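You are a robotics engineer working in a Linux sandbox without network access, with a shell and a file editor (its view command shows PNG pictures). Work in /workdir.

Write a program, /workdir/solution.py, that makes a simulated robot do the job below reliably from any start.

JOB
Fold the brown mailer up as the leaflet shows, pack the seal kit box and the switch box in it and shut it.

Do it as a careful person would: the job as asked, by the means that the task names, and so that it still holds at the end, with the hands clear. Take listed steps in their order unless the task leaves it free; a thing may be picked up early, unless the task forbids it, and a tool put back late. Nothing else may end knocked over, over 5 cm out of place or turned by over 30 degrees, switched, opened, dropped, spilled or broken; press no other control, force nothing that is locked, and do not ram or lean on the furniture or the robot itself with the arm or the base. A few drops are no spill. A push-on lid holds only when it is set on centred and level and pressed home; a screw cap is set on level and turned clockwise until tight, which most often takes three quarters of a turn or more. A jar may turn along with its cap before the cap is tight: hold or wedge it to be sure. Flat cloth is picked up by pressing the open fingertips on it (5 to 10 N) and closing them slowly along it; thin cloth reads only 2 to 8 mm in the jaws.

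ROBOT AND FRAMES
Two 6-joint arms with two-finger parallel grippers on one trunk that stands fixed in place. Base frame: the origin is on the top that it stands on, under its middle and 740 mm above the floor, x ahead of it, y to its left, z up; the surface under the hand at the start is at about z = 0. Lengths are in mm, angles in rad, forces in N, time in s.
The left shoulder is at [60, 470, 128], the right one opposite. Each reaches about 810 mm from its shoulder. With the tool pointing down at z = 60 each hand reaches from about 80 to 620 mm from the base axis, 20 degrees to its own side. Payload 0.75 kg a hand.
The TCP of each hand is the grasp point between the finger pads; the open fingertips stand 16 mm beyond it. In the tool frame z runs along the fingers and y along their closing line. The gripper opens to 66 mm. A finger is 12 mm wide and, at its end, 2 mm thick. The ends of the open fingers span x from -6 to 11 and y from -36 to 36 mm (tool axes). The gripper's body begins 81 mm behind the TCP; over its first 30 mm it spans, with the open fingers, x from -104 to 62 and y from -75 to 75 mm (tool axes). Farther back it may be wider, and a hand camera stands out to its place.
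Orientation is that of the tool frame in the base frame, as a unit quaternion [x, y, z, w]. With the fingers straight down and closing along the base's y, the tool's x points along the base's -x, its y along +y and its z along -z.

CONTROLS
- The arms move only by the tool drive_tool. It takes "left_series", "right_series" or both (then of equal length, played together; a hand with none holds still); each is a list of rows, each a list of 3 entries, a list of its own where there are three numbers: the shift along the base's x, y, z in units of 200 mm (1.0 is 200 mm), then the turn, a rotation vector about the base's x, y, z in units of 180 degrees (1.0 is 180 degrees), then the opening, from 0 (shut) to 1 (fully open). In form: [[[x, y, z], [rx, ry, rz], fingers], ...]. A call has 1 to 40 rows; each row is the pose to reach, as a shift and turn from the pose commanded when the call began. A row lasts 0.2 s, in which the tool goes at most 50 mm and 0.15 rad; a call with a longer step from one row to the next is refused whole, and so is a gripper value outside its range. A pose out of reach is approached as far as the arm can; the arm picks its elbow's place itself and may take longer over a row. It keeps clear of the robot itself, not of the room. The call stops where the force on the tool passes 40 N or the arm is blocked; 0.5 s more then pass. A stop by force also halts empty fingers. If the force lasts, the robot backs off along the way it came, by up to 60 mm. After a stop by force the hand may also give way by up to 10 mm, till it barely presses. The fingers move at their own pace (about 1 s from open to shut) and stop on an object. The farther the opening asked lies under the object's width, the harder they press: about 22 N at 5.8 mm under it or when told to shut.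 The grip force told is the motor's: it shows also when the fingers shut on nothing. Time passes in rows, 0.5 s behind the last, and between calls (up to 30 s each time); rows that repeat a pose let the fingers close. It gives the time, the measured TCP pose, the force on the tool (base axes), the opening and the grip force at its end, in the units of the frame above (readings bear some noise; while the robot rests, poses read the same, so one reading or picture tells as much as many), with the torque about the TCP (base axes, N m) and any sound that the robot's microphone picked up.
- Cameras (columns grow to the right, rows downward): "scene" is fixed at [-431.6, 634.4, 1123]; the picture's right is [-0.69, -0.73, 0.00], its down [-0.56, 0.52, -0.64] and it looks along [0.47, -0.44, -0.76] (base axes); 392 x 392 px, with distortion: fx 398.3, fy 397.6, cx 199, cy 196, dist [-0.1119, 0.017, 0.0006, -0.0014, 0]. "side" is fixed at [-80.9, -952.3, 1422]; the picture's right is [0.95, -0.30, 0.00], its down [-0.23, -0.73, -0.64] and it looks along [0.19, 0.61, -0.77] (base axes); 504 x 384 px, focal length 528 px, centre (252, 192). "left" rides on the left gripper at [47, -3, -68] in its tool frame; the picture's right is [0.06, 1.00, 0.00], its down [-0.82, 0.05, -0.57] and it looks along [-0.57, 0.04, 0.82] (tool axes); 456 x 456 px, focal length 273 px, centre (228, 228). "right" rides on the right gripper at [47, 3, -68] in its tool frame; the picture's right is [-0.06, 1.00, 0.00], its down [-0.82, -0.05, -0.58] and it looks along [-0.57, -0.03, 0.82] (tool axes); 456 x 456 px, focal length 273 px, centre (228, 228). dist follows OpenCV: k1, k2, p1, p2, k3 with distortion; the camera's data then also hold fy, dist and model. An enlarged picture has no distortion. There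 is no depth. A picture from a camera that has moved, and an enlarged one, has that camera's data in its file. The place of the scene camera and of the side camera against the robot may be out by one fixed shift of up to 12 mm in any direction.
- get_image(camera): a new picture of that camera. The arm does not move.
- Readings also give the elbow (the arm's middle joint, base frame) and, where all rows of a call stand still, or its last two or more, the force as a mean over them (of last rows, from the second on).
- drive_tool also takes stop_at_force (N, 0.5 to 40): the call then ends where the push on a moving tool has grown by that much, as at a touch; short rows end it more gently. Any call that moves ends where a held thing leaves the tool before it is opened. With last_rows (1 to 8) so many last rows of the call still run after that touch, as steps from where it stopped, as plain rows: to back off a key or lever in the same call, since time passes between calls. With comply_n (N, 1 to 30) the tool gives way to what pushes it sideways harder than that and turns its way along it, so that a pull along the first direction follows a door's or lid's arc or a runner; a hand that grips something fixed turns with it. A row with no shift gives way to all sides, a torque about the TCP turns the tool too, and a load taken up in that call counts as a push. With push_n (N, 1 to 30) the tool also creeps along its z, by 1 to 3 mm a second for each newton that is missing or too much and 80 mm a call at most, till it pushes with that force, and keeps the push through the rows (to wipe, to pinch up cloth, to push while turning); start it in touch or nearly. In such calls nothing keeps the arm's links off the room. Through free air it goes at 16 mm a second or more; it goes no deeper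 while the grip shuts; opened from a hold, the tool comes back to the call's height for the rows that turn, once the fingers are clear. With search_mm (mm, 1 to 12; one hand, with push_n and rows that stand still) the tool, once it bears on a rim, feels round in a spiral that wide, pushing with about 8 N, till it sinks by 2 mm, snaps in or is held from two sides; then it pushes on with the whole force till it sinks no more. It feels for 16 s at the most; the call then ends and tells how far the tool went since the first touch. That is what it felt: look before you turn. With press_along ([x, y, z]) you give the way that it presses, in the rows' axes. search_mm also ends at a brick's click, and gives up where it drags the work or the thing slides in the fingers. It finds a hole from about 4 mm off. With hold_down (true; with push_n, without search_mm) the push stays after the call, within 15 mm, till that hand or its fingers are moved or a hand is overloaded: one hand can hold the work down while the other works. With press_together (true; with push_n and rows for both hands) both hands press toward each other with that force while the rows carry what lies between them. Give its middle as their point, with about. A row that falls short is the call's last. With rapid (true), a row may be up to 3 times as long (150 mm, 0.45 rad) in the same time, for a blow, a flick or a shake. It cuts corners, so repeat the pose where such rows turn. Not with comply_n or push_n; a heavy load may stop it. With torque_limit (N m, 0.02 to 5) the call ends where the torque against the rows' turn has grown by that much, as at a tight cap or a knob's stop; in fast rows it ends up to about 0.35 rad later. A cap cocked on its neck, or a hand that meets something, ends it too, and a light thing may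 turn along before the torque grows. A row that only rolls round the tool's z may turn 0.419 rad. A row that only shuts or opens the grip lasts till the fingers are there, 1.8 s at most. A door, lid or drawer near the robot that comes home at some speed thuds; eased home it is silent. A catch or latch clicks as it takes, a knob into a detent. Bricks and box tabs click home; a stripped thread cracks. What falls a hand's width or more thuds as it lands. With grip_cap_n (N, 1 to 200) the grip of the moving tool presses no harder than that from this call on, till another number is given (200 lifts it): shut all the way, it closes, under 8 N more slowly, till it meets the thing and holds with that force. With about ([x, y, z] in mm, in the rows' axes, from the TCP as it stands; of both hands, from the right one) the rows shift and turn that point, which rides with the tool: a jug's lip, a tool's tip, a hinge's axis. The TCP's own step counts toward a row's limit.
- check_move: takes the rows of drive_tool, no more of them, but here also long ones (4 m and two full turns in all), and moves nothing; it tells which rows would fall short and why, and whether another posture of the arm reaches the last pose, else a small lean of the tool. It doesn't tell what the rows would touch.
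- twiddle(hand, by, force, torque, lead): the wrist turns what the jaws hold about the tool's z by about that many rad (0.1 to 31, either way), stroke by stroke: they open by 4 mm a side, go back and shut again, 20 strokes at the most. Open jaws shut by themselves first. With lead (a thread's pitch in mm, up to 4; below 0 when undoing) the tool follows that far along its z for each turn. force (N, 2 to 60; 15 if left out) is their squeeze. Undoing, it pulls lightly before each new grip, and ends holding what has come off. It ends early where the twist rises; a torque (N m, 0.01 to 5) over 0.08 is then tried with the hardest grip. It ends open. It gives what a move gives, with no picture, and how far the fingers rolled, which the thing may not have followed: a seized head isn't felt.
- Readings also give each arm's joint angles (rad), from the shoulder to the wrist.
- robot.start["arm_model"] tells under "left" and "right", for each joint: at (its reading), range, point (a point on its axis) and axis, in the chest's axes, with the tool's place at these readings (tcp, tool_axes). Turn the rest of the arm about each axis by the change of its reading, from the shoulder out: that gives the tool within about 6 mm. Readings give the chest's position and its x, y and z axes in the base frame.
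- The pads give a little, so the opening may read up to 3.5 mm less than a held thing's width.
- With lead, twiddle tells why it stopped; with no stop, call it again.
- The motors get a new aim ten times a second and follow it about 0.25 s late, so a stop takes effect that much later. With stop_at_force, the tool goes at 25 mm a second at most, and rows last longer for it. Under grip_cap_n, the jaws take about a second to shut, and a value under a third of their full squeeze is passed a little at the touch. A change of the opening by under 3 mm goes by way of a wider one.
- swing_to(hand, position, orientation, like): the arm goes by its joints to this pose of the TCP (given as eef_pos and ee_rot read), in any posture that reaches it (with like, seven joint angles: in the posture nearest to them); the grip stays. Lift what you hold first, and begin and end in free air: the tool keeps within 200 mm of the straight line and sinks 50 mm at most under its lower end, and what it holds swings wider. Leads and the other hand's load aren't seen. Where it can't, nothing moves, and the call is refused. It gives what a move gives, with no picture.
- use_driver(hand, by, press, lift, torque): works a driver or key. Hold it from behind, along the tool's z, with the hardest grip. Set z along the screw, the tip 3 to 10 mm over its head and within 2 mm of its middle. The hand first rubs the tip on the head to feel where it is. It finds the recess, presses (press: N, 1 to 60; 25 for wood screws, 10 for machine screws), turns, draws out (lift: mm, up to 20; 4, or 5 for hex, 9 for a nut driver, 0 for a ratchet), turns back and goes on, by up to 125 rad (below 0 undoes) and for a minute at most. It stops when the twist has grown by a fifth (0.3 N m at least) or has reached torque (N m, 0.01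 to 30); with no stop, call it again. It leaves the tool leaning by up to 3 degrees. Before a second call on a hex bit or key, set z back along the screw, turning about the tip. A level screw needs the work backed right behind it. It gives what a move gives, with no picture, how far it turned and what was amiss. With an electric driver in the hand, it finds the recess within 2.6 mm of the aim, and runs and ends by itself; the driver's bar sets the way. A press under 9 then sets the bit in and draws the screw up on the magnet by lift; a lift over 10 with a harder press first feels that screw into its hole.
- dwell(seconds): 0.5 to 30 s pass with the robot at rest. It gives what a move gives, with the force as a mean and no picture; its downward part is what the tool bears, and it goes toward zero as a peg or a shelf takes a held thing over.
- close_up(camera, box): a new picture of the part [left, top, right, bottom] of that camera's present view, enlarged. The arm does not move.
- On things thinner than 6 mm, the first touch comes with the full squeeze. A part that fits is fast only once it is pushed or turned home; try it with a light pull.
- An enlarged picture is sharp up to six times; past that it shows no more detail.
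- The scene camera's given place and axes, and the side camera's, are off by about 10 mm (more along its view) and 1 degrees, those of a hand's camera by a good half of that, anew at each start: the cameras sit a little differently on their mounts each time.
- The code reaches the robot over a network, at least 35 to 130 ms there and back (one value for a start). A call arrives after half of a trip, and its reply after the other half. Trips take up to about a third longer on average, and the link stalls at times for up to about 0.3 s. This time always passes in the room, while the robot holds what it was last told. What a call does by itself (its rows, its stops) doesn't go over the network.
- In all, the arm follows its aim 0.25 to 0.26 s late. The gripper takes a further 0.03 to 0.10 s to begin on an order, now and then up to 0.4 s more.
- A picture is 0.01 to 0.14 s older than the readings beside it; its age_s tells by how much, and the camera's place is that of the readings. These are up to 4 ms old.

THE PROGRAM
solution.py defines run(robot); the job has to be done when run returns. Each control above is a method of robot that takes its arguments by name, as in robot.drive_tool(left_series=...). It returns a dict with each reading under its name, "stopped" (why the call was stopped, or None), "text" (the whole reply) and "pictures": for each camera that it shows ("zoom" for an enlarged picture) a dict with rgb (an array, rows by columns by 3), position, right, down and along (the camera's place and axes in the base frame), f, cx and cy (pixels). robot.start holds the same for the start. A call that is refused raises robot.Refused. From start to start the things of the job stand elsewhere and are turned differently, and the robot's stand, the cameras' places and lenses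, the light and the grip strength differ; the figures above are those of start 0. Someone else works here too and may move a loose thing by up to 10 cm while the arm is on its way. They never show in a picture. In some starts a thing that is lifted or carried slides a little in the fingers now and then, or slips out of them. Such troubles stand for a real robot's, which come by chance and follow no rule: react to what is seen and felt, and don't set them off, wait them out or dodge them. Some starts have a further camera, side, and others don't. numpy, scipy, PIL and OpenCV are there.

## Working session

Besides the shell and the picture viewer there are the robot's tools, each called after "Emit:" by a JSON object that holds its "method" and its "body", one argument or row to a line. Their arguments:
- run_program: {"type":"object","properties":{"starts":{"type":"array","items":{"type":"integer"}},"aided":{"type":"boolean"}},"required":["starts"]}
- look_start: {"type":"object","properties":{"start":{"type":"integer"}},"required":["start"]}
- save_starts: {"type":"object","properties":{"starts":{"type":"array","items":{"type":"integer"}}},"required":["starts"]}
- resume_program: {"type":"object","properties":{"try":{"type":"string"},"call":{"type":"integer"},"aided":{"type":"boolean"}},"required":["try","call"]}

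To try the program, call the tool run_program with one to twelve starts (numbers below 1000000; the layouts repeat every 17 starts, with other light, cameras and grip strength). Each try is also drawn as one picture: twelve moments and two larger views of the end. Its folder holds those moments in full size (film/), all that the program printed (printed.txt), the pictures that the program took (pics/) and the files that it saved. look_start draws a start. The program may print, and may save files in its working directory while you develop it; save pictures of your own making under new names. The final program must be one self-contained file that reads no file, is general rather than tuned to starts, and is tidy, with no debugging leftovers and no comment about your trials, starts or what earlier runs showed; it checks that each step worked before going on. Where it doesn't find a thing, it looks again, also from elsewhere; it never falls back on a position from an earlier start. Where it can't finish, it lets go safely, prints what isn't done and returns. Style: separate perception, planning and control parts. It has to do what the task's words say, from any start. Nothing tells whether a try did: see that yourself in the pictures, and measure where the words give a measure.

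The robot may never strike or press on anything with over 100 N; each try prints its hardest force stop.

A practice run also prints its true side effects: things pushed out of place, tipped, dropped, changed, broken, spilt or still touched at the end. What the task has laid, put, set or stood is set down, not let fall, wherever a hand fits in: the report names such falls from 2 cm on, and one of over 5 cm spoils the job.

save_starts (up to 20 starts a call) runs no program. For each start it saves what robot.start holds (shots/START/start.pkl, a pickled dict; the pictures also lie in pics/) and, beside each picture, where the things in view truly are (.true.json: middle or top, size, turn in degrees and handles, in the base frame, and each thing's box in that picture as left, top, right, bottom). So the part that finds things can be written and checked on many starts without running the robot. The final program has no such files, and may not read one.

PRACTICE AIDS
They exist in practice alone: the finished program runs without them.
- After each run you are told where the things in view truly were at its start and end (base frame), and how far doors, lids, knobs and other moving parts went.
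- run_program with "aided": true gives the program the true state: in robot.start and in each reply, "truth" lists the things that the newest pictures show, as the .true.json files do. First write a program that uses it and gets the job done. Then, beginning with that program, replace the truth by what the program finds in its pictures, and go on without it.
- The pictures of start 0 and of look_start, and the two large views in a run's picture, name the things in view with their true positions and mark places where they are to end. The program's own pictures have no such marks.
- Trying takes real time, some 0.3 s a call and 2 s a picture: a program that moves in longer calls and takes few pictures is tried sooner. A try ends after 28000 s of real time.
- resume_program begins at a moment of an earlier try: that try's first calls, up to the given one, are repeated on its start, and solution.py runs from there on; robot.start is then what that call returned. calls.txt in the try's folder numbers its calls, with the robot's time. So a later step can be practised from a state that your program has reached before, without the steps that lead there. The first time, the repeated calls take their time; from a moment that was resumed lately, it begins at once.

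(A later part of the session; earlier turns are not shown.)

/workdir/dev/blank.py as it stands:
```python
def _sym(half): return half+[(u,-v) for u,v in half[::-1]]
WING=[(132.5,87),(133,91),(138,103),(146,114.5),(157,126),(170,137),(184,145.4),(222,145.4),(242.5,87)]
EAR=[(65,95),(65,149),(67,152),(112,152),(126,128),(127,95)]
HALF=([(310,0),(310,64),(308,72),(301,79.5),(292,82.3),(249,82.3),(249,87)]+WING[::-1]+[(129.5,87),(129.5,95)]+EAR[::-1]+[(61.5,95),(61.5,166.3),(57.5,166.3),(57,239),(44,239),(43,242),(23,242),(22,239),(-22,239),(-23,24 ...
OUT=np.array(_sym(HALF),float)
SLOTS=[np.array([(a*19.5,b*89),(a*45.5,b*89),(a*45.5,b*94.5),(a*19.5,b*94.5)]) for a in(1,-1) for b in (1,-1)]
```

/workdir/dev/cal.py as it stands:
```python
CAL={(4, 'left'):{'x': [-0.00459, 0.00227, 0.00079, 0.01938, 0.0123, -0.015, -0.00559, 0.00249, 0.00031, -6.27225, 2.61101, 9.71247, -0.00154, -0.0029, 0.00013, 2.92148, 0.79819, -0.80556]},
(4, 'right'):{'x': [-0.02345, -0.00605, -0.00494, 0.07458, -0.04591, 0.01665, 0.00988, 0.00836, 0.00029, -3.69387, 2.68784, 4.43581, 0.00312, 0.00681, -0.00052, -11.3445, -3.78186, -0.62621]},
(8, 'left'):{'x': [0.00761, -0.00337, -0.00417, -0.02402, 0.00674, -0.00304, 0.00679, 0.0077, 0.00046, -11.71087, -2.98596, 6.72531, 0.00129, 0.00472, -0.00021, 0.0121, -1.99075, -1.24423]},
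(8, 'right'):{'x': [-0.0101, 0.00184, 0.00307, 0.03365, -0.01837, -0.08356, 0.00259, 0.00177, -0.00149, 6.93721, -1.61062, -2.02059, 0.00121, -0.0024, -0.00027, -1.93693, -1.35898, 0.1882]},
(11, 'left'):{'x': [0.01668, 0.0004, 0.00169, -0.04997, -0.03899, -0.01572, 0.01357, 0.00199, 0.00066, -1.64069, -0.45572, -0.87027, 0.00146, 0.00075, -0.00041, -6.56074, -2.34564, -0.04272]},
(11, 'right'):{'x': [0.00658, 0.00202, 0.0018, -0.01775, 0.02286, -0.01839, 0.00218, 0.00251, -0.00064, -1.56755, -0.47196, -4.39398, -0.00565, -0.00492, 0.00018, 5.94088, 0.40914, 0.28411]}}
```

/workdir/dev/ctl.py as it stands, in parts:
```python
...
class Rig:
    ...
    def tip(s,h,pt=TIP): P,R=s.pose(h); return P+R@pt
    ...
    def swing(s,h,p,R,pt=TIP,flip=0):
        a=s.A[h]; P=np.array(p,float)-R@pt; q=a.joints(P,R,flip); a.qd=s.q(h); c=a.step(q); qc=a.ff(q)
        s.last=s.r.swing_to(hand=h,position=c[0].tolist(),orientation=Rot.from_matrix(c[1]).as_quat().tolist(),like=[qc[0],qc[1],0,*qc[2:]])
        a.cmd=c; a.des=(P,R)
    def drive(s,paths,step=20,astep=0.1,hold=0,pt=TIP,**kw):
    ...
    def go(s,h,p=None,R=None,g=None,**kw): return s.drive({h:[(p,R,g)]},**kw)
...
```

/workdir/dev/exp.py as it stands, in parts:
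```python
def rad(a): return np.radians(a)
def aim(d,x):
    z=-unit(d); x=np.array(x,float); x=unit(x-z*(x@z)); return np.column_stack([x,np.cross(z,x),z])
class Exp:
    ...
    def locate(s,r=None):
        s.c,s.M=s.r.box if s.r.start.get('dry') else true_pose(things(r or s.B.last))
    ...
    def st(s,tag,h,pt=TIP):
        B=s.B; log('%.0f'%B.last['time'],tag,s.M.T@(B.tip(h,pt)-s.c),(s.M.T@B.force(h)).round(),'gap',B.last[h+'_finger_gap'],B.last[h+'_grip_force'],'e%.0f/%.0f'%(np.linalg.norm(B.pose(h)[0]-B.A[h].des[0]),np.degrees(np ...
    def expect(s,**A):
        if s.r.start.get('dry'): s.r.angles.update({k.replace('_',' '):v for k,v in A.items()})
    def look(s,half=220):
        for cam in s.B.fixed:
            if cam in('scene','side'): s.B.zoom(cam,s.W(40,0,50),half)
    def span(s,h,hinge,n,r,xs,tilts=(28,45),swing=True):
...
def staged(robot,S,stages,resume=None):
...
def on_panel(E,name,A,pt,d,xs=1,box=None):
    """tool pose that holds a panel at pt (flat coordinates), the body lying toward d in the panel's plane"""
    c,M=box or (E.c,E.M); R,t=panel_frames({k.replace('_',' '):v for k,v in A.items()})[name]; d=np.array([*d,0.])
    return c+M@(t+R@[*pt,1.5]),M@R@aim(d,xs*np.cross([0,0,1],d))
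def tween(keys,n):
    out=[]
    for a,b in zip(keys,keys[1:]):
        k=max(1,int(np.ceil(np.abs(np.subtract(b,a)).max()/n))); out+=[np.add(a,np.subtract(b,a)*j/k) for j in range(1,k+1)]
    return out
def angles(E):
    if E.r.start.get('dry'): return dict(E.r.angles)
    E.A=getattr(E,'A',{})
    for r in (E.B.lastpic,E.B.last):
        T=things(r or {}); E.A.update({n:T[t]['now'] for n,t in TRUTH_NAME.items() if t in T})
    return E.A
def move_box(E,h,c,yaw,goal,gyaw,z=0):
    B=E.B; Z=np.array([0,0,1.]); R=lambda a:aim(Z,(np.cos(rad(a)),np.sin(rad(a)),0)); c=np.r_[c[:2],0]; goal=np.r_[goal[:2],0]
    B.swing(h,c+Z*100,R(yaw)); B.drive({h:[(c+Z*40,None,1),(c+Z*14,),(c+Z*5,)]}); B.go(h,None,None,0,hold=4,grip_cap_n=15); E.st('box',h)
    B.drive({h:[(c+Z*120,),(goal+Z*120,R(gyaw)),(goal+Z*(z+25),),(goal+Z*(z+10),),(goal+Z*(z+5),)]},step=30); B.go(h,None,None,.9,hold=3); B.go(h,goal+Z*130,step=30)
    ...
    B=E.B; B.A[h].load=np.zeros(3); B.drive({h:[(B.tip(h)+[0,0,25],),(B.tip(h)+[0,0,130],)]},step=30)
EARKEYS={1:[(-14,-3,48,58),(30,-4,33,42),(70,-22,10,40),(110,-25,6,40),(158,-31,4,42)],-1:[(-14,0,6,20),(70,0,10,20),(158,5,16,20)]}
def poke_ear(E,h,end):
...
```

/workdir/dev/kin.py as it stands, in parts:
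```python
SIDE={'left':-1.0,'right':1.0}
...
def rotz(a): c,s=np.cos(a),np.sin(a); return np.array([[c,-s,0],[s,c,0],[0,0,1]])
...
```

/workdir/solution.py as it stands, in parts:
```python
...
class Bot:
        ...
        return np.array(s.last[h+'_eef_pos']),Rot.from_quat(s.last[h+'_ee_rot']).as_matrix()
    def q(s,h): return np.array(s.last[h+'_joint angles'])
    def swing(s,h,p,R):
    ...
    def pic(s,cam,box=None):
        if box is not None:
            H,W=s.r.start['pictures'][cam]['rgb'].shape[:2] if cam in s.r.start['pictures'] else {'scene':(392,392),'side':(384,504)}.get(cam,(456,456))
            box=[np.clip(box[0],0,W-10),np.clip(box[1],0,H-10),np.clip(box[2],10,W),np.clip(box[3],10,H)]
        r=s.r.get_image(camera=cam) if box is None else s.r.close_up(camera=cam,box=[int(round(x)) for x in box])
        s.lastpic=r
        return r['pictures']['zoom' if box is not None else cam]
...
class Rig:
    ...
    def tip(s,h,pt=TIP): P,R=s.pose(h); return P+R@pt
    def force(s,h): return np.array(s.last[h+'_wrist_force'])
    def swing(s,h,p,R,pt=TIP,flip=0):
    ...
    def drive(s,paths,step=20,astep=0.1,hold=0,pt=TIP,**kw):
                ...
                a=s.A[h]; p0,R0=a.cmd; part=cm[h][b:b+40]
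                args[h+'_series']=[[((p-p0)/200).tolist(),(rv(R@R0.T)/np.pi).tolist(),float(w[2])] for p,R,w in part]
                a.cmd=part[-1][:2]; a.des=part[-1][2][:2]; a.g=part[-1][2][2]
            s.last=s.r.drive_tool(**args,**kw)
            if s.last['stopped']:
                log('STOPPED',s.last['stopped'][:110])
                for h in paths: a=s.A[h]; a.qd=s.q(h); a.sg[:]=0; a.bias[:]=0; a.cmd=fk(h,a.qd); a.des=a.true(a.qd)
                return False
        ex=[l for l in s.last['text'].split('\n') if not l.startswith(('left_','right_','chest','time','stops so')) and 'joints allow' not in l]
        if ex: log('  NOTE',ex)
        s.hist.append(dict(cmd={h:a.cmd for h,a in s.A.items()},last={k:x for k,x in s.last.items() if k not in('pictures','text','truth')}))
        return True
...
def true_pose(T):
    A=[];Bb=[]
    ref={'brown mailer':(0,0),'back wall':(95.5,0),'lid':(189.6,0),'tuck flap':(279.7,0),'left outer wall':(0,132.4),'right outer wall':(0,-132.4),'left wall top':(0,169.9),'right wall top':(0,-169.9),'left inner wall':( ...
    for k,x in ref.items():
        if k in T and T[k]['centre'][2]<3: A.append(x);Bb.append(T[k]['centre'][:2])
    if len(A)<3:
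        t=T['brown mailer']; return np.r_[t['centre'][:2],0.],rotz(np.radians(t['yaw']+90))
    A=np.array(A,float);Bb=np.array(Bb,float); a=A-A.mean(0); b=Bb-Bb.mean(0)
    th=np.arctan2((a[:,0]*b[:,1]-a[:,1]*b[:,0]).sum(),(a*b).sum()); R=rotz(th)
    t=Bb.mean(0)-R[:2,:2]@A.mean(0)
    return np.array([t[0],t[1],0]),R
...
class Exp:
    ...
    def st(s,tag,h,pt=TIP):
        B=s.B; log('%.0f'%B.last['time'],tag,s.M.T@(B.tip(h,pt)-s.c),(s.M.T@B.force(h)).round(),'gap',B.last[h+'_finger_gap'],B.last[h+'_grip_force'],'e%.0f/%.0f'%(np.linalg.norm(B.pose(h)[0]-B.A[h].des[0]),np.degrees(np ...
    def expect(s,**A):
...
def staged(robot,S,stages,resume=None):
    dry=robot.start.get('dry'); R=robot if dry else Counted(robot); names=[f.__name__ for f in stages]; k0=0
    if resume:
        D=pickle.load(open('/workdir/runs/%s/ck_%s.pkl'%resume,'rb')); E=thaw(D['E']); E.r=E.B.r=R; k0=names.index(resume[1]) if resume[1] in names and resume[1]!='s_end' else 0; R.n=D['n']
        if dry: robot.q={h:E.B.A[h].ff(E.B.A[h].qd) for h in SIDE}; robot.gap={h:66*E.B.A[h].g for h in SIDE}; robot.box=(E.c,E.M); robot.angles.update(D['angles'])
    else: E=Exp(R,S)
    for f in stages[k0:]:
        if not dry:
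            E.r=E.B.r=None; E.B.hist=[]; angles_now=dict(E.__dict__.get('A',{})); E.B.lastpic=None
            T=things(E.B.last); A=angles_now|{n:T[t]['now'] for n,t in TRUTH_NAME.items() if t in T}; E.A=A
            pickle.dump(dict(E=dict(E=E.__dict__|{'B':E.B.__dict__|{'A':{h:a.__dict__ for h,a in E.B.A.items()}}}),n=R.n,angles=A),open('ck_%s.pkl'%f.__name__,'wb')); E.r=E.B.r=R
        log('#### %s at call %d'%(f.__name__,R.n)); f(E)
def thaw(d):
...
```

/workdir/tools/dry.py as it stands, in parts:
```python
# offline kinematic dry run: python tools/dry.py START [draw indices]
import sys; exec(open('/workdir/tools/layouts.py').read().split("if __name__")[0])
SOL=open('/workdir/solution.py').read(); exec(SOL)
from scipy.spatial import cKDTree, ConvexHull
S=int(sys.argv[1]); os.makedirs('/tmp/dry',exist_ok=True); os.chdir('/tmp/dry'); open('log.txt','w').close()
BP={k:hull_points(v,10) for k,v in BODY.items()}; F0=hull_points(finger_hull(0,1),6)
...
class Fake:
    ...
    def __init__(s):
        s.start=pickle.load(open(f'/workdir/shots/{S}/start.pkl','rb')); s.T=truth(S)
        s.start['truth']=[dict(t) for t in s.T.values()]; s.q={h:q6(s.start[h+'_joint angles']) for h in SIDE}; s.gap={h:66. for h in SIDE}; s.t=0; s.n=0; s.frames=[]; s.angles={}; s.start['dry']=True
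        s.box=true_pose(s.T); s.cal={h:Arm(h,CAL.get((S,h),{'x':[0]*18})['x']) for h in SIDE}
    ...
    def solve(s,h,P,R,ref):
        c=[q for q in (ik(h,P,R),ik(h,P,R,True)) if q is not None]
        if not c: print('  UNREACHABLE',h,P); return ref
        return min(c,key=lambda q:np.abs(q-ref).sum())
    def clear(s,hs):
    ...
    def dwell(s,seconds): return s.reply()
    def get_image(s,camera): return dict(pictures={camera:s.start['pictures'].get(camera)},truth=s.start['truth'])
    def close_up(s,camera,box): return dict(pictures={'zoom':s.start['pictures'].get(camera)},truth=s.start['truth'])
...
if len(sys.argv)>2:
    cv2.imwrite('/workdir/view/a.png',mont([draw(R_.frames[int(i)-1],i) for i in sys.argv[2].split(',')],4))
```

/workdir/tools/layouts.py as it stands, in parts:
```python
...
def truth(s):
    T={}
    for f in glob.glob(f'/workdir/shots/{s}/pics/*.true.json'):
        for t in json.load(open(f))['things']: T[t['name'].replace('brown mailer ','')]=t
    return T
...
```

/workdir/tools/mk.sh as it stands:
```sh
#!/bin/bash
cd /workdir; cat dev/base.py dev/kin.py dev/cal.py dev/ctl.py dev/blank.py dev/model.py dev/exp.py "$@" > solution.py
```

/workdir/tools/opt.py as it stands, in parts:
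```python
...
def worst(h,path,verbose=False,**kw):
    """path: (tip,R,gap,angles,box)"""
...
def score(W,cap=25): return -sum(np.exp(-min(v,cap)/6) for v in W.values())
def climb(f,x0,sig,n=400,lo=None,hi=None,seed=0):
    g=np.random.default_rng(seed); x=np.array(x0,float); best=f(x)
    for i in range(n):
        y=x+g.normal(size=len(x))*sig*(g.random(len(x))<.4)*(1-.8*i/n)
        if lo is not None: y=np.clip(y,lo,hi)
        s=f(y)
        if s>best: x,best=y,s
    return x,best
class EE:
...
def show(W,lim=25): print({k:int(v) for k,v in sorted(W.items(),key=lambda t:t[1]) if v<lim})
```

View /workdir/view/all_scene.png

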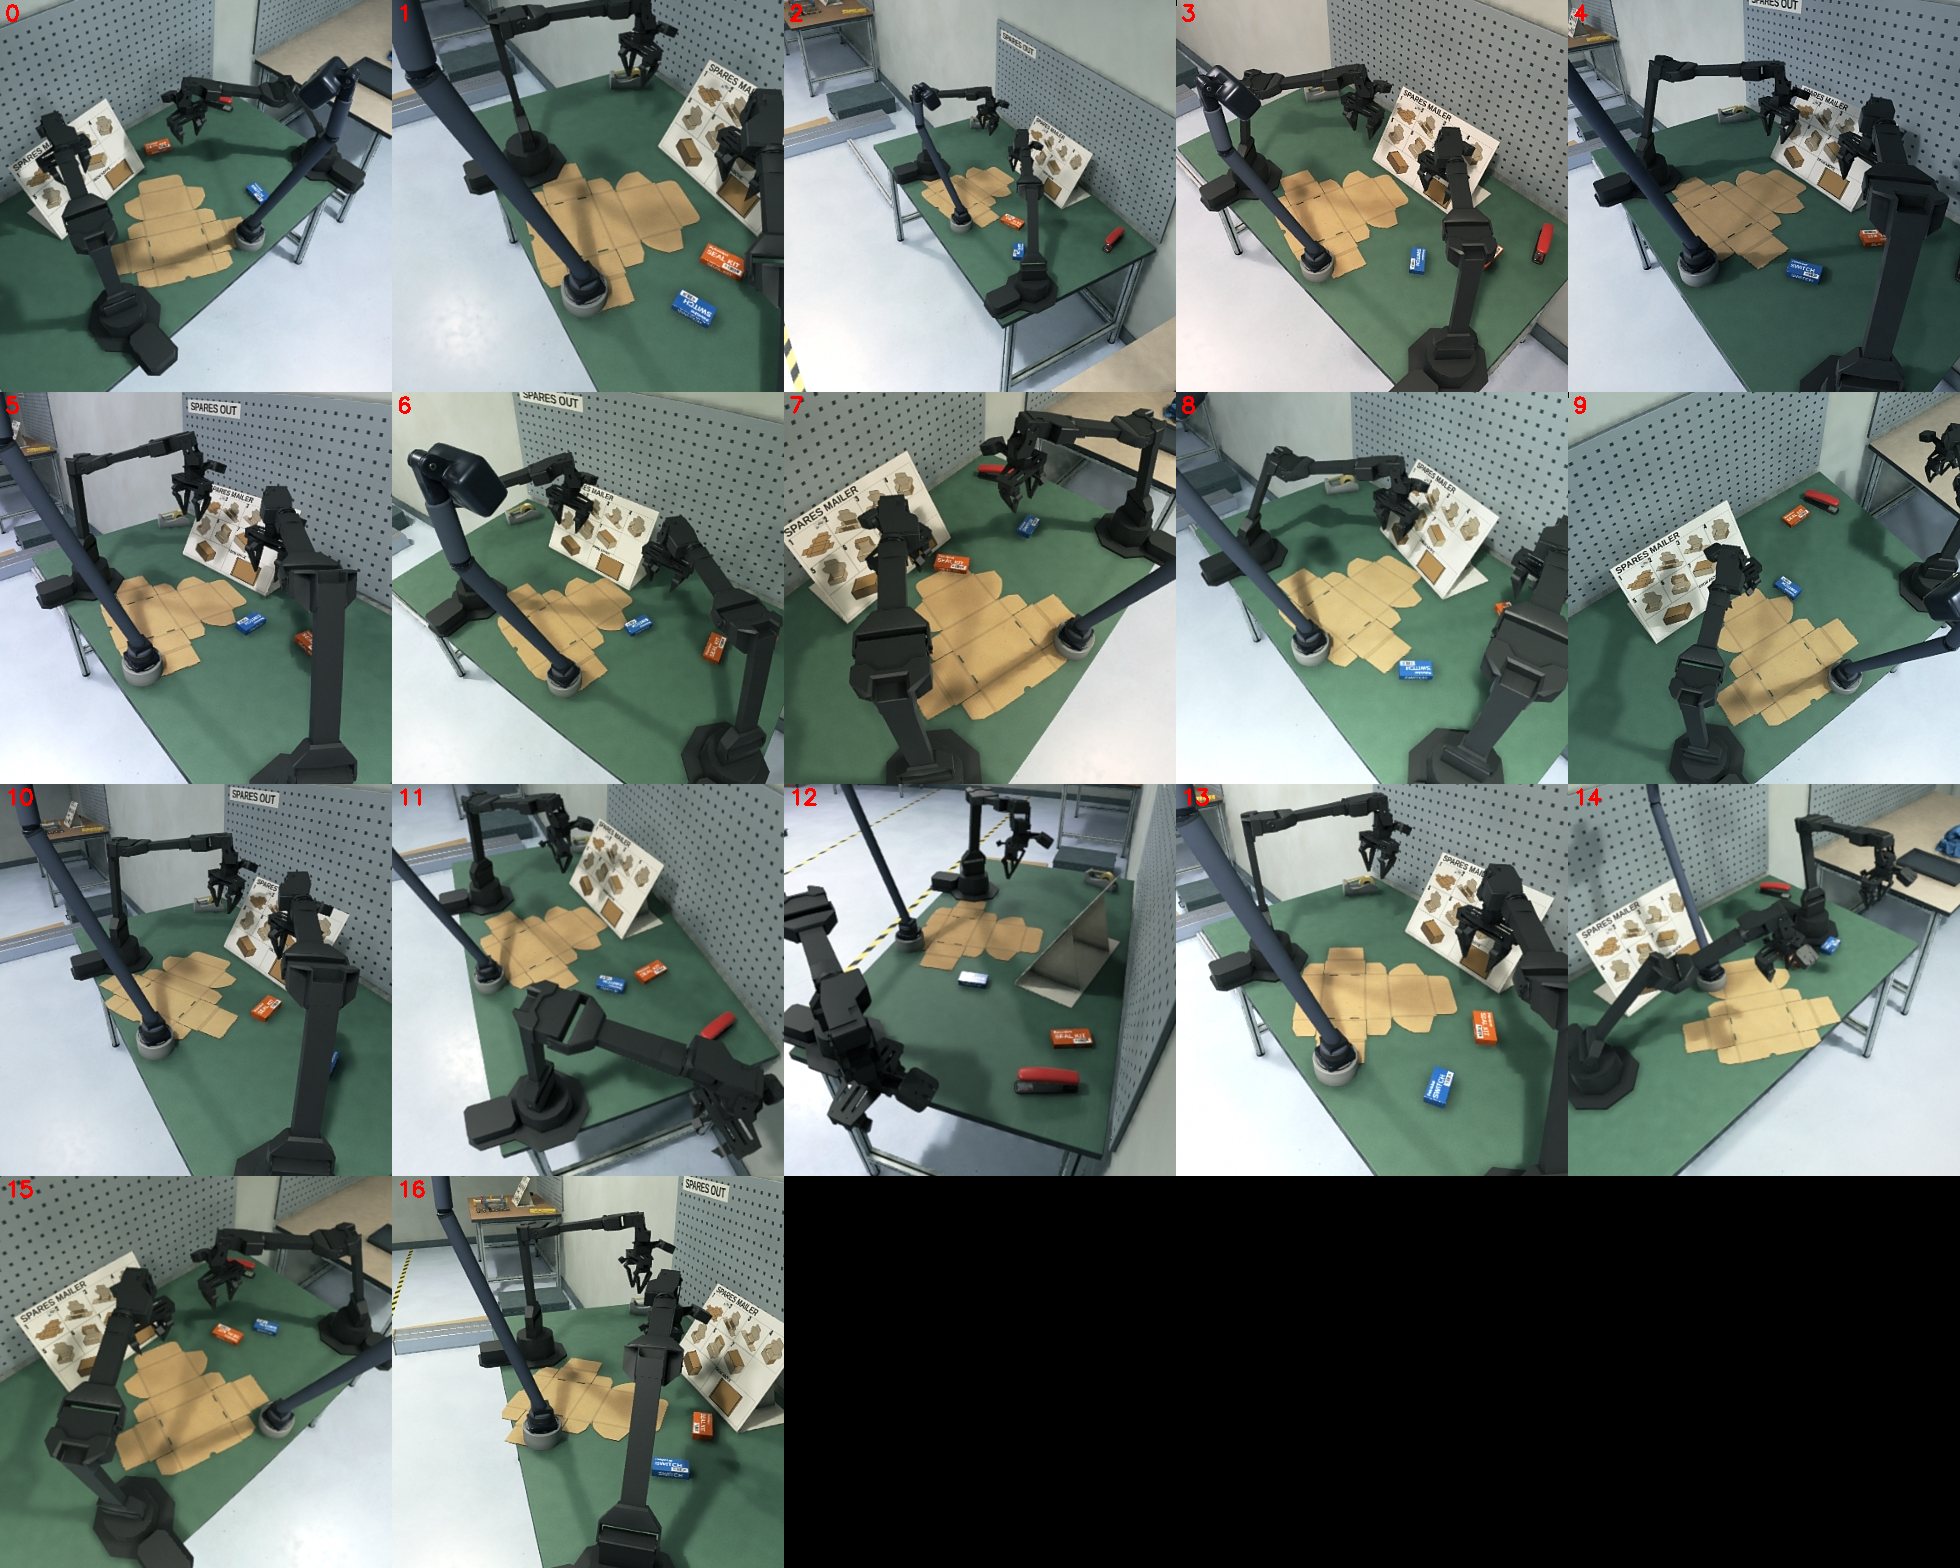

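```bash
cd /workdir; cat > tools/t8.py <<'E'
exec(open('/workdir/tools/opt.py').read())
def earpath(box,end,keys,be,xs,side,A0,p=(34,38),pre=()):
    s=1 if side=='left' else -1; E=EE(*box); e=1 if end=='back' else -1; d=np.array((e*np.sin(rad(be)),s*np.cos(rad(be)))); p0=np.array([e*(61.5+p[0]),s*(95+p[1])]); out=[]; n=f'{side} {end} ear'
    for b in pre: A=A0|{end:keys[0][0],n:keys[0][1]}; out.append((*on_panel(E,n,A,p0+b*d,d,xs*s*e),30,A,E.box))
    for th,ep in [keys[0]]+tween(keys,14):
        A=A0|{end:th,n:ep}
        out.append((*on_panel(E,n,A,p0,d,xs*s*e),0,A,E.box))
    return out
import itertools
def best(tag,h,end,keys,A0,boxes,bes,pre=(),ps=((34,38),)):
    print(tag)
    for box in boxes:
        res=[]
        for be,xs,flip,p in itertools.product(bes,(1,-1),(False,True),ps):
            W=worst(h,earpath(box,end,keys,be,xs,h,A0,p,pre),skip=(f'{h} {end} ear',),flip=flip); W={k:v for k,v in W.items() if not k.endswith('wing.finger')}; res.append((score(W),be,xs,flip,p,W))
        for r in sorted(res,key=lambda r:-r[0])[:2]: print('  ',box,r[1:5],end=' '); show(r[5],14)
if __name__=='__main__':
    boxes=[(230,0,0),(250,0,0),(280,0,0)]
    best('back over','left','back',[(55,15),(90,0),(146,-14)],{},boxes,(35,40,45))
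    best('front','left','front',[(0,46),(45,20),(90,0),(146,-14)],{'back':80},boxes,(35,45,55),(50,))
    best('back ear','left','back',[(82,0),(82,140)],{'front':85},boxes,(30,35,40,45),(50,),((34,38),(42,38)))
    best('front ear','left','front',[(85,0),(85,140)],{'back':80},boxes,(75,90,100),(50,),((40,30),))
E
time python tools/t8.py
```

```text
back over
   (230, 0, 0) (40, 1, True, (34, 38)) {'base': -1, 'left wing.d405': 6, 'table': 6}
   (230, 0, 0) (35, 1, True, (34, 38)) {'base': -2, 'table': 3}
   (250, 0, 0) (35, 1, True, (34, 38)) {'base': 1, 'table': 3}
   (250, 0, 0) (40, 1, True, (34, 38)) {'base': 2, 'left wing.d405': 6, 'table': 6}
   (280, 0, 0) (35, 1, True, (34, 38)) {'table': 3, 'base': 9}
   (280, 0, 0) (40, 1, True, (34, 38)) {'left wing.d405': 6, 'table': 6, 'base': 8}
front
   (230, 0, 0) (45, 1, True, (34, 38)) {'base': -4, 'left wing.d405': -3, 'table': 0, 'q4': 2, 'joint': 11}
   (230, 0, 0) (35, 1, True, (34, 38)) {'base': -11, 'left wing.d405': 2, 'table': 3, 'joint': 8, 'q4': 12}
   (250, 0, 0) (45, 1, True, (34, 38)) {'left wing.d405': -3, 'base': -3, 'table': 0, 'q4': 2, 'joint': 11}
   (250, 0, 0) (35, 1, True, (34, 38)) {'base': -9, 'left wing.d405': 2, 'table': 3, 'joint': 8, 'q4': 12}
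   (280, 0, 0) (35, 1, True, (34, 38)) {'base': -5, 'left wing.d405': 2, 'table': 3, 'joint': 8, 'q4': 11}
   (280, 0, 0) (45, 1, True, (34, 38)) {'left wing.d405': -3, 'base': 0, 'table': 0, 'q4': 3, 'joint': 11}
back ear
   (230, 0, 0) (35, 1, True, (42, 38)) {'front.cam': -4, 'left front ear.cam': -2, 'joint': -1, 'lid.rail': 3, 'q4': 5, 'base': 10, 'tuck.d405': 11}
   (230, 0, 0) (35, 1, True, (34, 38)) {'front.cam': -4, 'left front ear.cam': -3, 'joint': -1, 'lid.rail': 3, 'q4': 6, 'base': 10, 'tuck.d405': 13}
   (250, 0, 0) (35, 1, True, (42, 38)) {'front.cam': -4, 'left front ear.cam': -2, 'joint': -1, 'q4': 3, 'lid.rail': 3, 'tuck.d405': 11}
   (250, 0, 0) (35, 1, True, (34, 38)) {'front.cam': -4, 'left front ear.cam': -3, 'joint': 0, 'lid.rail': 3, 'q4': 5, 'tuck.d405': 13}
   (280, 0, 0) (30, 1, True, (42, 38)) {'front.cam': -4, 'joint': -3, 'left front ear.cam': -3, 'lid.rail': 8, 'q4': 10}
   (280, 0, 0) (35, 1, True, (42, 38)) {'front.cam': -4, 'left front ear.cam': -2, 'joint': -1, 'q4': 2, 'lid.rail': 3, 'tuck.d405': 11}
front ear
   (230, 0, 0) (75, 1, False, (40, 30)) {'front.finger': 4}
   (230, 0, 0) (90, 1, False, (40, 30)) {'front.finger': 0}
   (250, 0, 0) (75, 1, False, (40, 30)) {'front.finger': 4, 'joint': 13}
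   (250, 0, 0) (90, 1, False, (40, 30)) {'front.finger': 0}
   (280, 0, 0) (75, 1, False, (40, 30)) {'front.finger': 4, 'joint': 10}
   (280, 0, 0) (90, 1, False, (40, 30)) {'front.finger': 0}
real	0m6.065s
user	0m6.026s
sys	0m0.164s
```

```bash
cd /workdir; cat > tools/t9.py <<'E'
exec(open('/workdir/tools/t8.py').read().rsplit("if __name__",1)[0])
def run(x,xs,flip,mx):
    be,t0,t1,t2,pu,pv,bx,by,ba=x
    W=worst('left',earpath((bx,by,ba),'back',[(t0,0),(t1,70),(t2,mx)],be,xs,'left',{'front':85},(pu,pv),(50,)),skip=('left back ear',),flip=flip)
    return {k:v for k,v in W.items() if not k.endswith('wing.finger')}
for free in (0,1):
  for xs,flip in ((1,True),(1,False),(-1,False),(-1,True)):
    f=lambda x: score(run(x,xs,flip,130))
    lo=[15,78,68,68,30,25,230,-60*free,-25*free]; hi=[65,82,90,90,46,42,290,60*free,25*free]
    x,s=climb(f,[33,80,76,78,38,36,250,0,0],np.array([6,2,4,4,4,4,20,25,8]),250,lo,hi); print(free,xs,flip,x,round(s,2),end=' '); show(run(x,xs,flip,130),16)
E
time python tools/t9.py
```

```text
0 1 True [ 27.   82.   68.7  68.7  46.   25.  250.9   0.    0. ] -1.41 {'joint': 4, 'q4': 6, 'back.finger': 12, 'front.cam': 15}
0 1 False [ 40.   78.   68.   71.4  46.   42.  290.    0.    0. ] -0.93 {'q4': 5, 'tuck.d405': 14}
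0 -1 False [ 42.3  78.   68.   68.   46.   42.  290.    0.    0. ] -4161.41 {'wrap': -50, 'left wing.cam': 6, 'q4': 7, 'front.d405': 12}
0 -1 True [ 43.3  78.   69.1  68.   46.   42.  261.6   0.    0. ] -4161.94 {'wrap': -50, 'left wing.cam': 4, 'q4': 5, 'joint': 6, 'front.d405': 14}
1 1 True [ 27.9  82.   70.3  68.   46.   28.4 234.7  12.2  -1.9] -1.38 {'q4': 6, 'joint': 7, 'base': 11, 'front.cam': 11, 'left front ear.cam': 13, 'back.finger': 15}
1 1 False [ 29.6  81.8  68.   68.3  45.5  31.5 261.2 -26.    8.8] -4161.31 {'wrap': -50, 'q4': 5, 'joint': 11}
1 -1 False [ 42.2  80.3  68.   68.   46.   42.  284.2 -23.1  -3.2] -4161.41 {'wrap': -50, 'left wing.cam': 6, 'q4': 7, 'front.d405': 12}
1 -1 True [ 42.3  78.6  72.7  68.   46.   42.  290.    1.1 -12.4] -4161.49 {'wrap': -50, 'left wing.cam': 6, 'q4': 8, 'joint': 11, 'front.d405': 12}
real	0m58.796s
user	0m58.841s
sys	0m0.128s
```

```bash
cd /workdir; python - <<'E'
s=open('dev/exp.py').read()
s=s[:s.index("EARKEYS=")]
s+='''def ear_pose(E,h,end,be,xs,p,th,ep,back=0,box=None):
    s=-SIDE[h]; e=1 if end=='back' else -1; d=np.array((e*np.sin(rad(be)),s*np.cos(rad(be)))); n=f'{h} {end} ear'
    return on_panel(E,n,{end:th,n:ep},np.array([e*(61.5+p[0]),s*(95+p[1])])+back*d,d,xs*s*e,box)
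def setbox(E,box):
    E.c,E.M=box
    if E.r.start.get('dry'): E.r.box=box
def home(E,h,flip=0): E.B.swing(h,[260,-330*SIDE[h],260],aim((0,0,1),(1,0,0)))
def raise_wall(E,h,end,be=38,goal=None,xs=(1,0),flip=1):
    B=E.B; s=-SIDE[h]; e=1 if end=='back' else -1; n=f'{h} {end} ear'
    E.span(h,(90*e,95*s),(0,s),57,xs); E.expect(**{n:22}); E.locate()
    pp=lambda *k,**kw: ear_pose(E,h,end,be,1,(34,38),*k,**kw)
    B.go(h,B.tip(h)+[0,0,90]); B.swing(h,*pp(20,50,130),flip=flip); B.drive({h:[(*pp(0,48,50),1),(*pp(0,48),1)]}); E.st('fork',h)
    B.go(h,None,None,0,hold=5,grip_cap_n=200); E.st('pinched',h)
    def fold(keys): E.expect(**{end:keys[-1][0],n:keys[-1][1]}); B.drive({h:[pp(*k) for k in tween(keys,6)]},astep=.14); E.st(str(keys[-1]),h)
    fold([(0,48),(20,40),(55,18)])
    if goal:
        up=lambda p:(p[0]+[0,0,15],p[1]); here=pp(55,18); setbox(E,(np.array([*goal[:2],0.]),rotz(rad(goal[2]))))
        B.drive({h:[up(here),up(pp(55,18)),pp(55,18)]},step=12); E.st('moved',h)
    fold([(55,18),(90,0),(146,-15)]); B.last=E.r.dwell(seconds=25); E.st('dwell',h); fold([(146,-15),(86,0)])
    B.go(h,None,None,.5,hold=4); E.st('free',h); B.go(h,*pp(86,0,80)); B.go(h,B.tip(h)+[0,0,90]); E.st('away',h); home(E,h); E.locate()
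def fold_ear(E,h,end,dwell=20):
    B=E.B; E.locate(); A=angles(E); n=f'{h} {end} ear'; th=A[end]; e0=A.get(n,0)
    be,p,keys=(40,(44,40),[(th,e0),(70,70),(72,132)]) if end=='back' else (78,(40,32),[(th,e0),(th,70),(th,135)])
    pp=lambda *k,**kw: ear_pose(E,h,end,be,1,p,*k,**kw)
    B.swing(h,*pp(th,e0,120)); B.drive({h:[(*pp(th,e0,60),.5),(*pp(th,e0),.5)]}); E.st('fork',h)
    B.go(h,None,None,0,hold=4,grip_cap_n=200); E.st('pinched',h)
    def fold(keys): E.expect(**{end:keys[-1][0],n:keys[-1][1]}); B.drive({h:[pp(*k) for k in tween(keys,6)]},astep=.14); E.st(str(keys[-1]),h)
    fold(keys[:2]); fold(keys[1:]); B.last=E.r.dwell(seconds=dwell); E.st('dwell',h); fold([keys[2],(th,80)])
    B.go(h,None,None,.3,hold=3); E.st('free',h); B.drive({h:[pp(th,80,50),(pp(th,80,50)[0]+[-20,0,100],)]}); E.st('away',h); home(E,h); E.locate()
'''
open('dev/exp.py','w').write(s)
E
cat > dev/e13.py <<'E'
def s_park(E):
    home(E,'left'); move_box(E,'right',(209,-170),123,(400,-380),180); move_box(E,'right',(463,-213),146,(480,-300),180)
def s_back(E): raise_wall(E,'right','back',goal=(285,0,0))
def s_front(E): raise_wall(E,'left','front',be=40,xs=(-1,0))
def s_e1(E): fold_ear(E,'left','back')
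def s_e2(E): fold_ear(E,'right','back')
def s_e3(E): fold_ear(E,'left','front')
def s_e4(E): fold_ear(E,'right','front')
def s_end(E): E.look(200)
def run(robot): staged(robot,4,[s_park,s_back,s_front,s_e1,s_e2,s_e3,s_e4,s_end])
E
tools/mk.sh dev/e13.py; python tools/dry.py 4 | cut -c1-170
```

```text
1 swing  l q=[ 0.6 -0.4  1.8 -0.   1.7 -2.5] marg 0.48 |q4| 1.72 step 0.00 
2 swing  r q=[ 1.1 -0.   1.9 -0.1  1.2  2.1] marg 0.97 |q4| 1.23 step 0.00 
3 drive6  r q=[ 1.1  0.2  2.1 -0.1  0.9  2.1] marg 0.97 |q4| 0.92 step 0.07 
4 drive5  r q=[ 1.1  0.2  2.1 -0.1  0.9  2.1] marg 0.98 |q4| 0.92 step 0.00 
5 drive20  r q=[ 0.3  0.2  2.  -0.1  1.   0.2] marg 0.87 |q4| 0.92 step 0.19 
6 drive4  r q=[ 0.3  0.2  2.  -0.1  1.   0.2] marg 0.99 |q4| 0.95 step 0.00 
7 drive5  r q=[ 0.3  0.   1.8 -0.1  1.4  0.2] marg 0.84 |q4| 0.95 step 0.09 
8 swing  r q=[ 0.6  0.5  1.2 -0.1  1.5  1.1] marg 0.73 |q4| 1.46 step 0.00 
9 drive6  r q=[ 0.6  0.6  1.4 -0.1  1.2  1.1] marg 0.64 |q4| 1.19 step 0.07 
10 drive5  r q=[ 0.6  0.6  1.4 -0.1  1.2  1.1] marg 0.64 |q4| 1.19 step 0.00 
11 drive17  r q=[ 0.4  0.5  1.5 -0.1  1.1  0.4] marg 0.64 |q4| 1.13 step 0.13 
12 drive4  r q=[ 0.4  0.5  1.5 -0.1  1.1  0.4] marg 0.71 |q4| 1.13 step 0.00 
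13 drive6  r q=[ 0.4  0.3  1.3 -0.1  1.5  0.4] marg 0.70 |q4| 1.13 step 0.08 
14 swing  r q=[ 1.2  0.7  0.9 -0.1  1.6 -2.1] marg 0.50 |q4| 1.56 step 0.00 
15 drive6  r q=[ 1.2  0.8  1.1 -0.1  1.3 -2.1] marg 0.44 |q4| 1.30 step 0.08 
16 drive3  r q=[ 1.2  0.8  1.  -0.1  1.3 -2.1] marg 0.42 |q4| 1.30 step 0.03 
17 drive1  r q=[ 1.2  0.8  1.  -0.1  1.3 -2.1] marg 0.39 |q4| 1.33 step 0.03 
18 drive2  r q=[ 1.2  0.8  1.  -0.1  1.3 -2.1] marg 0.39 |q4| 1.34 step 0.00 Traceback (most recent call last):
  File "/workdir/tools/dry.py", line 86, in <module>
    R_=Fake(); run(R_)
               ~~~^^^^
  File "<string>", line 397, in run
  File "<string>", line 325, in staged
  File "<string>", line 390, in s_back
  File "<string>", line 368, in raise_wall
  File "<string>", line 296, in span
  File "<string>", line 158, in drive
  File "<string>", line 119, in joints
ValueError: out of reach right [257.8  48.1  28.8]
```

```bash
mkdir -p /workdir/src; cd /workdir/src
cat > 10_geometry.py <<'E'
"""Fold a roll-end mailer, pack two boxes in it and shut it.

Parts, in order: geometry and models, planning, control, perception, the job.
Lengths are in mm. Angles are in degrees, except for joint angles (rad).
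"""
from collections import namedtuple
from itertools import product

import cv2
import numpy as np
from scipy.ndimage import distance_transform_edt, map_coordinates
from scipy.optimize import least_squares
from scipy.spatial import ConvexHull, cKDTree
from scipy.spatial.transform import Rotation

# =============================================================== geometry

UP = np.array([0.0, 0.0, 1.0])
SIGN = {'left': 1.0, 'right': -1.0}
OTHER = {'left': 'right', 'right': 'left'}
END = {'back': 1.0, 'front': -1.0}


class Mishap(Exception):
    """A step did not go as planned; it may be tried again after a new look."""


def unit(v):
    v = np.asarray(v, float)
    return v / np.linalg.norm(v)


def sin(a):
    return np.sin(np.radians(a))


def cos(a):
    return np.cos(np.radians(a))


def wrapped(a, period=360.0):
    return (a + period / 2) % period - period / 2


def rotvec(R):
    return cv2.Rodrigues(R)[0].ravel()


def rotation(v):
    return cv2.Rodrigues(np.asarray(v, float))[0]


def rot_y(a):
    c, s = np.cos(a), np.sin(a)
    return np.array([[c, 0, s], [0, 1, 0], [-s, 0, c]])


def rot_z(a):
    c, s = np.cos(a), np.sin(a)
    return np.array([[c, -s, 0], [s, c, 0], [0, 0, 1]])


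def yawed(degrees):
    return rot_z(np.radians(degrees))


def aim(body, x):
    """Tool axes with the gripper's body lying toward `body` and its x axis near `x`."""
    z = -unit(body)
    x = unit(np.asarray(x, float) - z * (z @ x))
    return np.column_stack([x, np.cross(z, x), z])


def tween(keys, step):
    """The key tuples with others put between them, no two more than `step` apart."""
    keys = np.array(keys, float)
    out = [keys[0]]
    for a, b in zip(keys, keys[1:]):
        n = max(1, int(np.ceil(np.abs(b - a).max() / step)))
        out += [a + (b - a) * k / n for k in range(1, n + 1)]
    return out


def cuboid(x, y, z):
    return np.array(list(product(x, y, z)), float)


def surface_points(corners, spacing):
    """Points that cover the convex hull of the corners."""
    corners = np.array(corners, float)
    points = []
    for a, b, c in corners[ConvexHull(corners).simplices]:
        n = int(max(np.linalg.norm(e) for e in (b - a, c - a, c - b)) / spacing) + 1
        points += [a + (b - a) * i / n + (c - a) * j / n for i in range(n + 1) for j in range(n + 1 - i)]
    points = np.array(points)
    _, keep = np.unique(np.round(points / (0.7 * spacing)), axis=0, return_index=True)
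    return np.vstack([points[keep], corners])

E
cat > 20_mailer.py <<'E'

# =============================================================== the mailer
# Its frame: u runs from the front wall toward the lid, v to the left, w up.

CARD = 3.0
WALL_U, EAR_V, LID_U, TUCK_U, WING_V = 61.5, 95.0, 129.5, 249.0, 87.0
OUTER_V, TOP_V, INNER_V = 98.3, 166.3, 173.2
Panel = namedtuple('Panel', 'parent outward crease outline')


def rectangle(u0, u1, v0, v1):
    return [(u0, v0), (u1, v0), (u1, v1), (u0, v1)]


def mirrored(outline, su, sv):
    return [(su * u, sv * v) for u, v in outline]


def symmetric(half):
    return half + mirrored(half[::-1], 1, -1)


def cut_panels():
    """The panels of the blank as they lie when it is flat; parents come first."""
    wing = [(132.5, 87), (133, 91), (138, 103), (146, 114.5), (157, 126), (170, 137), (184, 145.4),
            (222, 145.4), (242.5, 87)]
    ear = [(65, 95), (65, 149), (67, 152), (112, 152), (126, 128), (127, 95)]
    inner = [(57, INNER_V), (57, 239), (44, 239), (43, 242), (23, 242), (22, 239)]
    panels = {
        'base': Panel(None, None, 0, rectangle(-WALL_U, WALL_U, -OUTER_V, OUTER_V)),
        'back': Panel('base', (1, 0), WALL_U, rectangle(WALL_U, LID_U, -EAR_V, EAR_V)),
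        'lid': Panel('back', (1, 0), LID_U, rectangle(LID_U, TUCK_U, -WING_V, WING_V)),
        'tuck': Panel('lid', (1, 0), TUCK_U,
                      symmetric([(310, 64), (308, 72), (301, 79.5), (292, 82.3), (TUCK_U, 82.3)])),
        'front': Panel('base', (-1, 0), WALL_U, symmetric([(-WALL_U, 95), (-129, 95), (-129, 10), (-122, 7)])),
    }
    for side, s in SIGN.items():
        panels[f'{side} wing'] = Panel('lid', (0, s), WING_V, mirrored(wing, 1, s))
        for end, e in END.items():
            panels[f'{side} {end} ear'] = Panel(end, (0, s), EAR_V, mirrored(ear, e, s))
        panels[f'{side} outer'] = Panel('base', (0, s), OUTER_V, rectangle(-WALL_U, WALL_U, s * OUTER_V, s * TOP_V))
        panels[f'{side} top'] = Panel(f'{side} outer', (0, s), TOP_V, rectangle(-57.5, 57.5, s * TOP_V, s * INNER_V))
        panels[f'{side} inner'] = Panel(f'{side} top', (0, s), INNER_V,
                                        mirrored(inner, 1, s) + mirrored(inner[::-1], -1, s))
    return panels


PANELS = cut_panels()
CREASES = [name for name in PANELS if name != 'base']


class Mailer:
    """One state of the mailer: where its base lies and how far each crease is folded."""

    def __init__(self, x, y, yaw, angles=None):
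        self.x, self.y, self.yaw = float(x), float(y), float(yaw)
        self.angles = {name: float((angles or {}).get(name, 0.0)) for name in CREASES}
        self.axes = yawed(yaw)
        self._frames = {'base': (self.axes, np.array([self.x, self.y, 0.0]))}

    def __getitem__(self, crease):
        return self.angles[crease]

    def bent(self, angles):
        return Mailer(self.x, self.y, self.yaw, {**self.angles, **angles})

    def placed(self, x, y, yaw):
        return Mailer(x, y, yaw, self.angles)

    def frame(self, name):
        """Rotation and shift that take a panel from the flat blank to where it is."""
        if name not in self._frames:
            panel = PANELS[name]
            du, dv = panel.outward
            fold = rotation(np.array([dv, -du, 0.0]) * np.radians(self.angles[name]))
            hinge = np.array([du * panel.crease, dv * panel.crease, CARD / 2])
            R, t = self.frame(panel.parent)
            self._frames[name] = (R @ fold, t + R @ (hinge - fold @ hinge))
        return self._frames[name]

    def point(self, name, u, v, w=CARD / 2):
        R, t = self.frame(name)
        return t + R @ (u, v, w)

    def at(self, u, v, w):
        return self.point('base', u, v, w)

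E
cat > 30_arm.py <<'E'

# =============================================================== the arms

JOINT_LOW = np.array([-3.054, -1.815, 0.035, -3.054, -1.8326, -3.054])
JOINT_HIGH = np.array([3.054, 1.2217, 3.1067, 3.054, 2.199, 3.054])
UPPER_ARM, FOREARM, WRIST_TO_TCP = np.array([59.55, 0.0, 300.0]), 300.0, 199.7
FULL_GAP = 66.0
TIP = np.array([2.5, 0.0, 16.0])
Way = namedtuple('Way', 'P R gap mailer')


def way(place, R, gap, mailer=None, point=TIP):
    """A waypoint that puts a point of the tool at a place, with the mailer as it should then be."""
    return Way(np.asarray(place, float) - R @ point, R, float(gap), mailer)


def shifted(w, shift):
    return w._replace(P=w.P + shift)


def backed(w, distance):
    return shifted(w, -distance * w.R[:, 2])


def fingertip(gap, side):
    """The inner edge of the end of one finger, in the tool frame."""
    return TIP + (0.0, side * gap / 2, 0.0)


def shoulder(hand):
    return np.array([60.0, 470.0 * SIGN[hand], 128.0])


def linkage(hand, q):
    """TCP, tool axes, a point on each joint's axis, and those axes, for the drawn geometry."""
    s = -SIGN[hand]
    base = rot_z(s * q[0])
    upper = base @ rot_y(q[1])
    fore = upper @ rot_y(q[2])
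    rolled = fore @ rot_z(s * q[3])
    pitched = rolled @ rot_y(q[4])
    tool = pitched @ rot_z(s * q[5])
    start = shoulder(hand)
    elbow = start + upper @ UPPER_ARM
    wrist = elbow + fore[:, 2] * FOREARM
    axes = np.array([s * UP, base[:, 1], base[:, 1], s * fore[:, 2], rolled[:, 1], s * pitched[:, 2]])
    return wrist + tool[:, 2] * WRIST_TO_TCP, tool, np.array([start, start, elbow, wrist, wrist, wrist]), axes


def reach_wrist(hand, wrist):
    """The first three joints that put the wrist at a place, or None."""
    offset = wrist - shoulder(hand)
    radius, upper = np.hypot(*offset[:2]), np.linalg.norm(UPPER_ARM)
    c = (offset @ offset - upper ** 2 - FOREARM ** 2) / (2 * upper * FOREARM)
    if abs(c) > 1:
        return None
    bend, kink = np.arccos(c), np.arctan2(UPPER_ARM[0], UPPER_ARM[2])
    pitch = np.arctan2(radius, offset[2]) - np.arctan2(FOREARM * np.sin(bend), upper + FOREARM * c)
    return np.array([-SIGN[hand] * np.arctan2(offset[1], offset[0]), pitch - kink, bend + kink])


def solve_joints(hand, P, R, flipped):
    """Joint angles for a pose, with the wrist bent one way or the other; None if out of reach."""
    s = -SIGN[hand]
    q = reach_wrist(hand, P - R[:, 2] * WRIST_TO_TCP)
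    if q is None:
        return None
    M = (rot_z(s * q[0]) @ rot_y(q[1] + q[2])).T @ R
    roll, pitch, spin = np.arctan2(M[1, 2], M[0, 2]), np.arccos(np.clip(M[2, 2], -1, 1)), np.arctan2(M[2, 1], -M[2, 0])
    if flipped:
        roll, pitch, spin = roll - np.copysign(np.pi, roll), -pitch, spin - np.copysign(np.pi, spin)
    return np.array([*q, s * roll, pitch, s * spin])


class Arm:
    """One arm as it truly is: the errors of its readings, and how its joints sag and stick.

    `errors` holds six joint offsets, the turn and shift of the hand camera on its mount,
    and the turn and shift of the arm's foot.
    """
    GIVE = 1 / np.array([130.0, 490.0, 600.0, 42.0, 100.0, 20.0])
    SAG = np.radians([0, 0.21, 0.118, 0.4, 0.35, 0])
    STICK = np.radians([0.2, 0.6, 0.3, 0.2, 0.28, 0.28])
    STICK_PER_LOAD = np.radians([0, 0.082, 0.08, 0, 0, 0])

    def __init__(self, hand):
        self.hand = hand
        self.errors = np.zeros(18)
        self.foot = shoulder(hand) * (1, 1, 0)
        self.q = np.zeros(6)
        self.heading = np.zeros(6)
        self.bias = np.zeros(6)
        self.push = np.zeros(3)
        self.gap = FULL_GAP
        self.commanded = None

    def pose(self, q, errors=None):
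        e = self.errors if errors is None else errors
        P, R = linkage(self.hand, q + e[:6])[:2]
        tilt = rotation(e[12:15])
        return self.foot + tilt @ (P - self.foot) + e[15:18], tilt @ R

    def joints(self, P, R, flipped):
        e = self.errors
        tilt = rotation(e[12:15])
        q = solve_joints(self.hand, tilt.T @ (P - e[15:18] - self.foot) + self.foot, tilt.T @ R, flipped)
        return None if q is None else q - e[:6]

    def weight_torques(self, q):
        _, R, points, axes = linkage(self.hand, q)
        start, elbow, wrist = points[[0, 2, 3]]
        masses = [(0.79, start + (elbow - start) * 0.7, 1), (0.32, elbow + (wrist - elbow) * 0.35, 2),
                  (0.41, elbow + (wrist - elbow) * 0.84, 3), (0.115, wrist + R[:, 2] * 47, 4),
                  (0.42, wrist + R @ (-34, 0, 95), 5), (0.18, wrist + R[:, 2] * 145, 5)]
        torques = np.zeros(6)
        for mass, centre, last in masses:
            moments = np.cross((centre - points) / 1000, (0, 0, -9.81 * mass))
            torques[:last + 1] += (axes * moments).sum(1)[:last + 1]
        return torques

    def order_for(self, q):
        """The joint command that brings the joints to q next, and makes the tip push as asked."""
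        P, R, points, axes = linkage(self.hand, q + self.errors[:6])
        bias = (axes * np.cross((P + R @ TIP - points) / 1000, self.push)).sum(1) * self.GIVE
        self.heading = np.clip(self.heading + (q + bias - self.q - self.bias) / np.radians(0.08), -1, 1)
        self.q, self.bias = q, bias
        weight = self.weight_torques(q)
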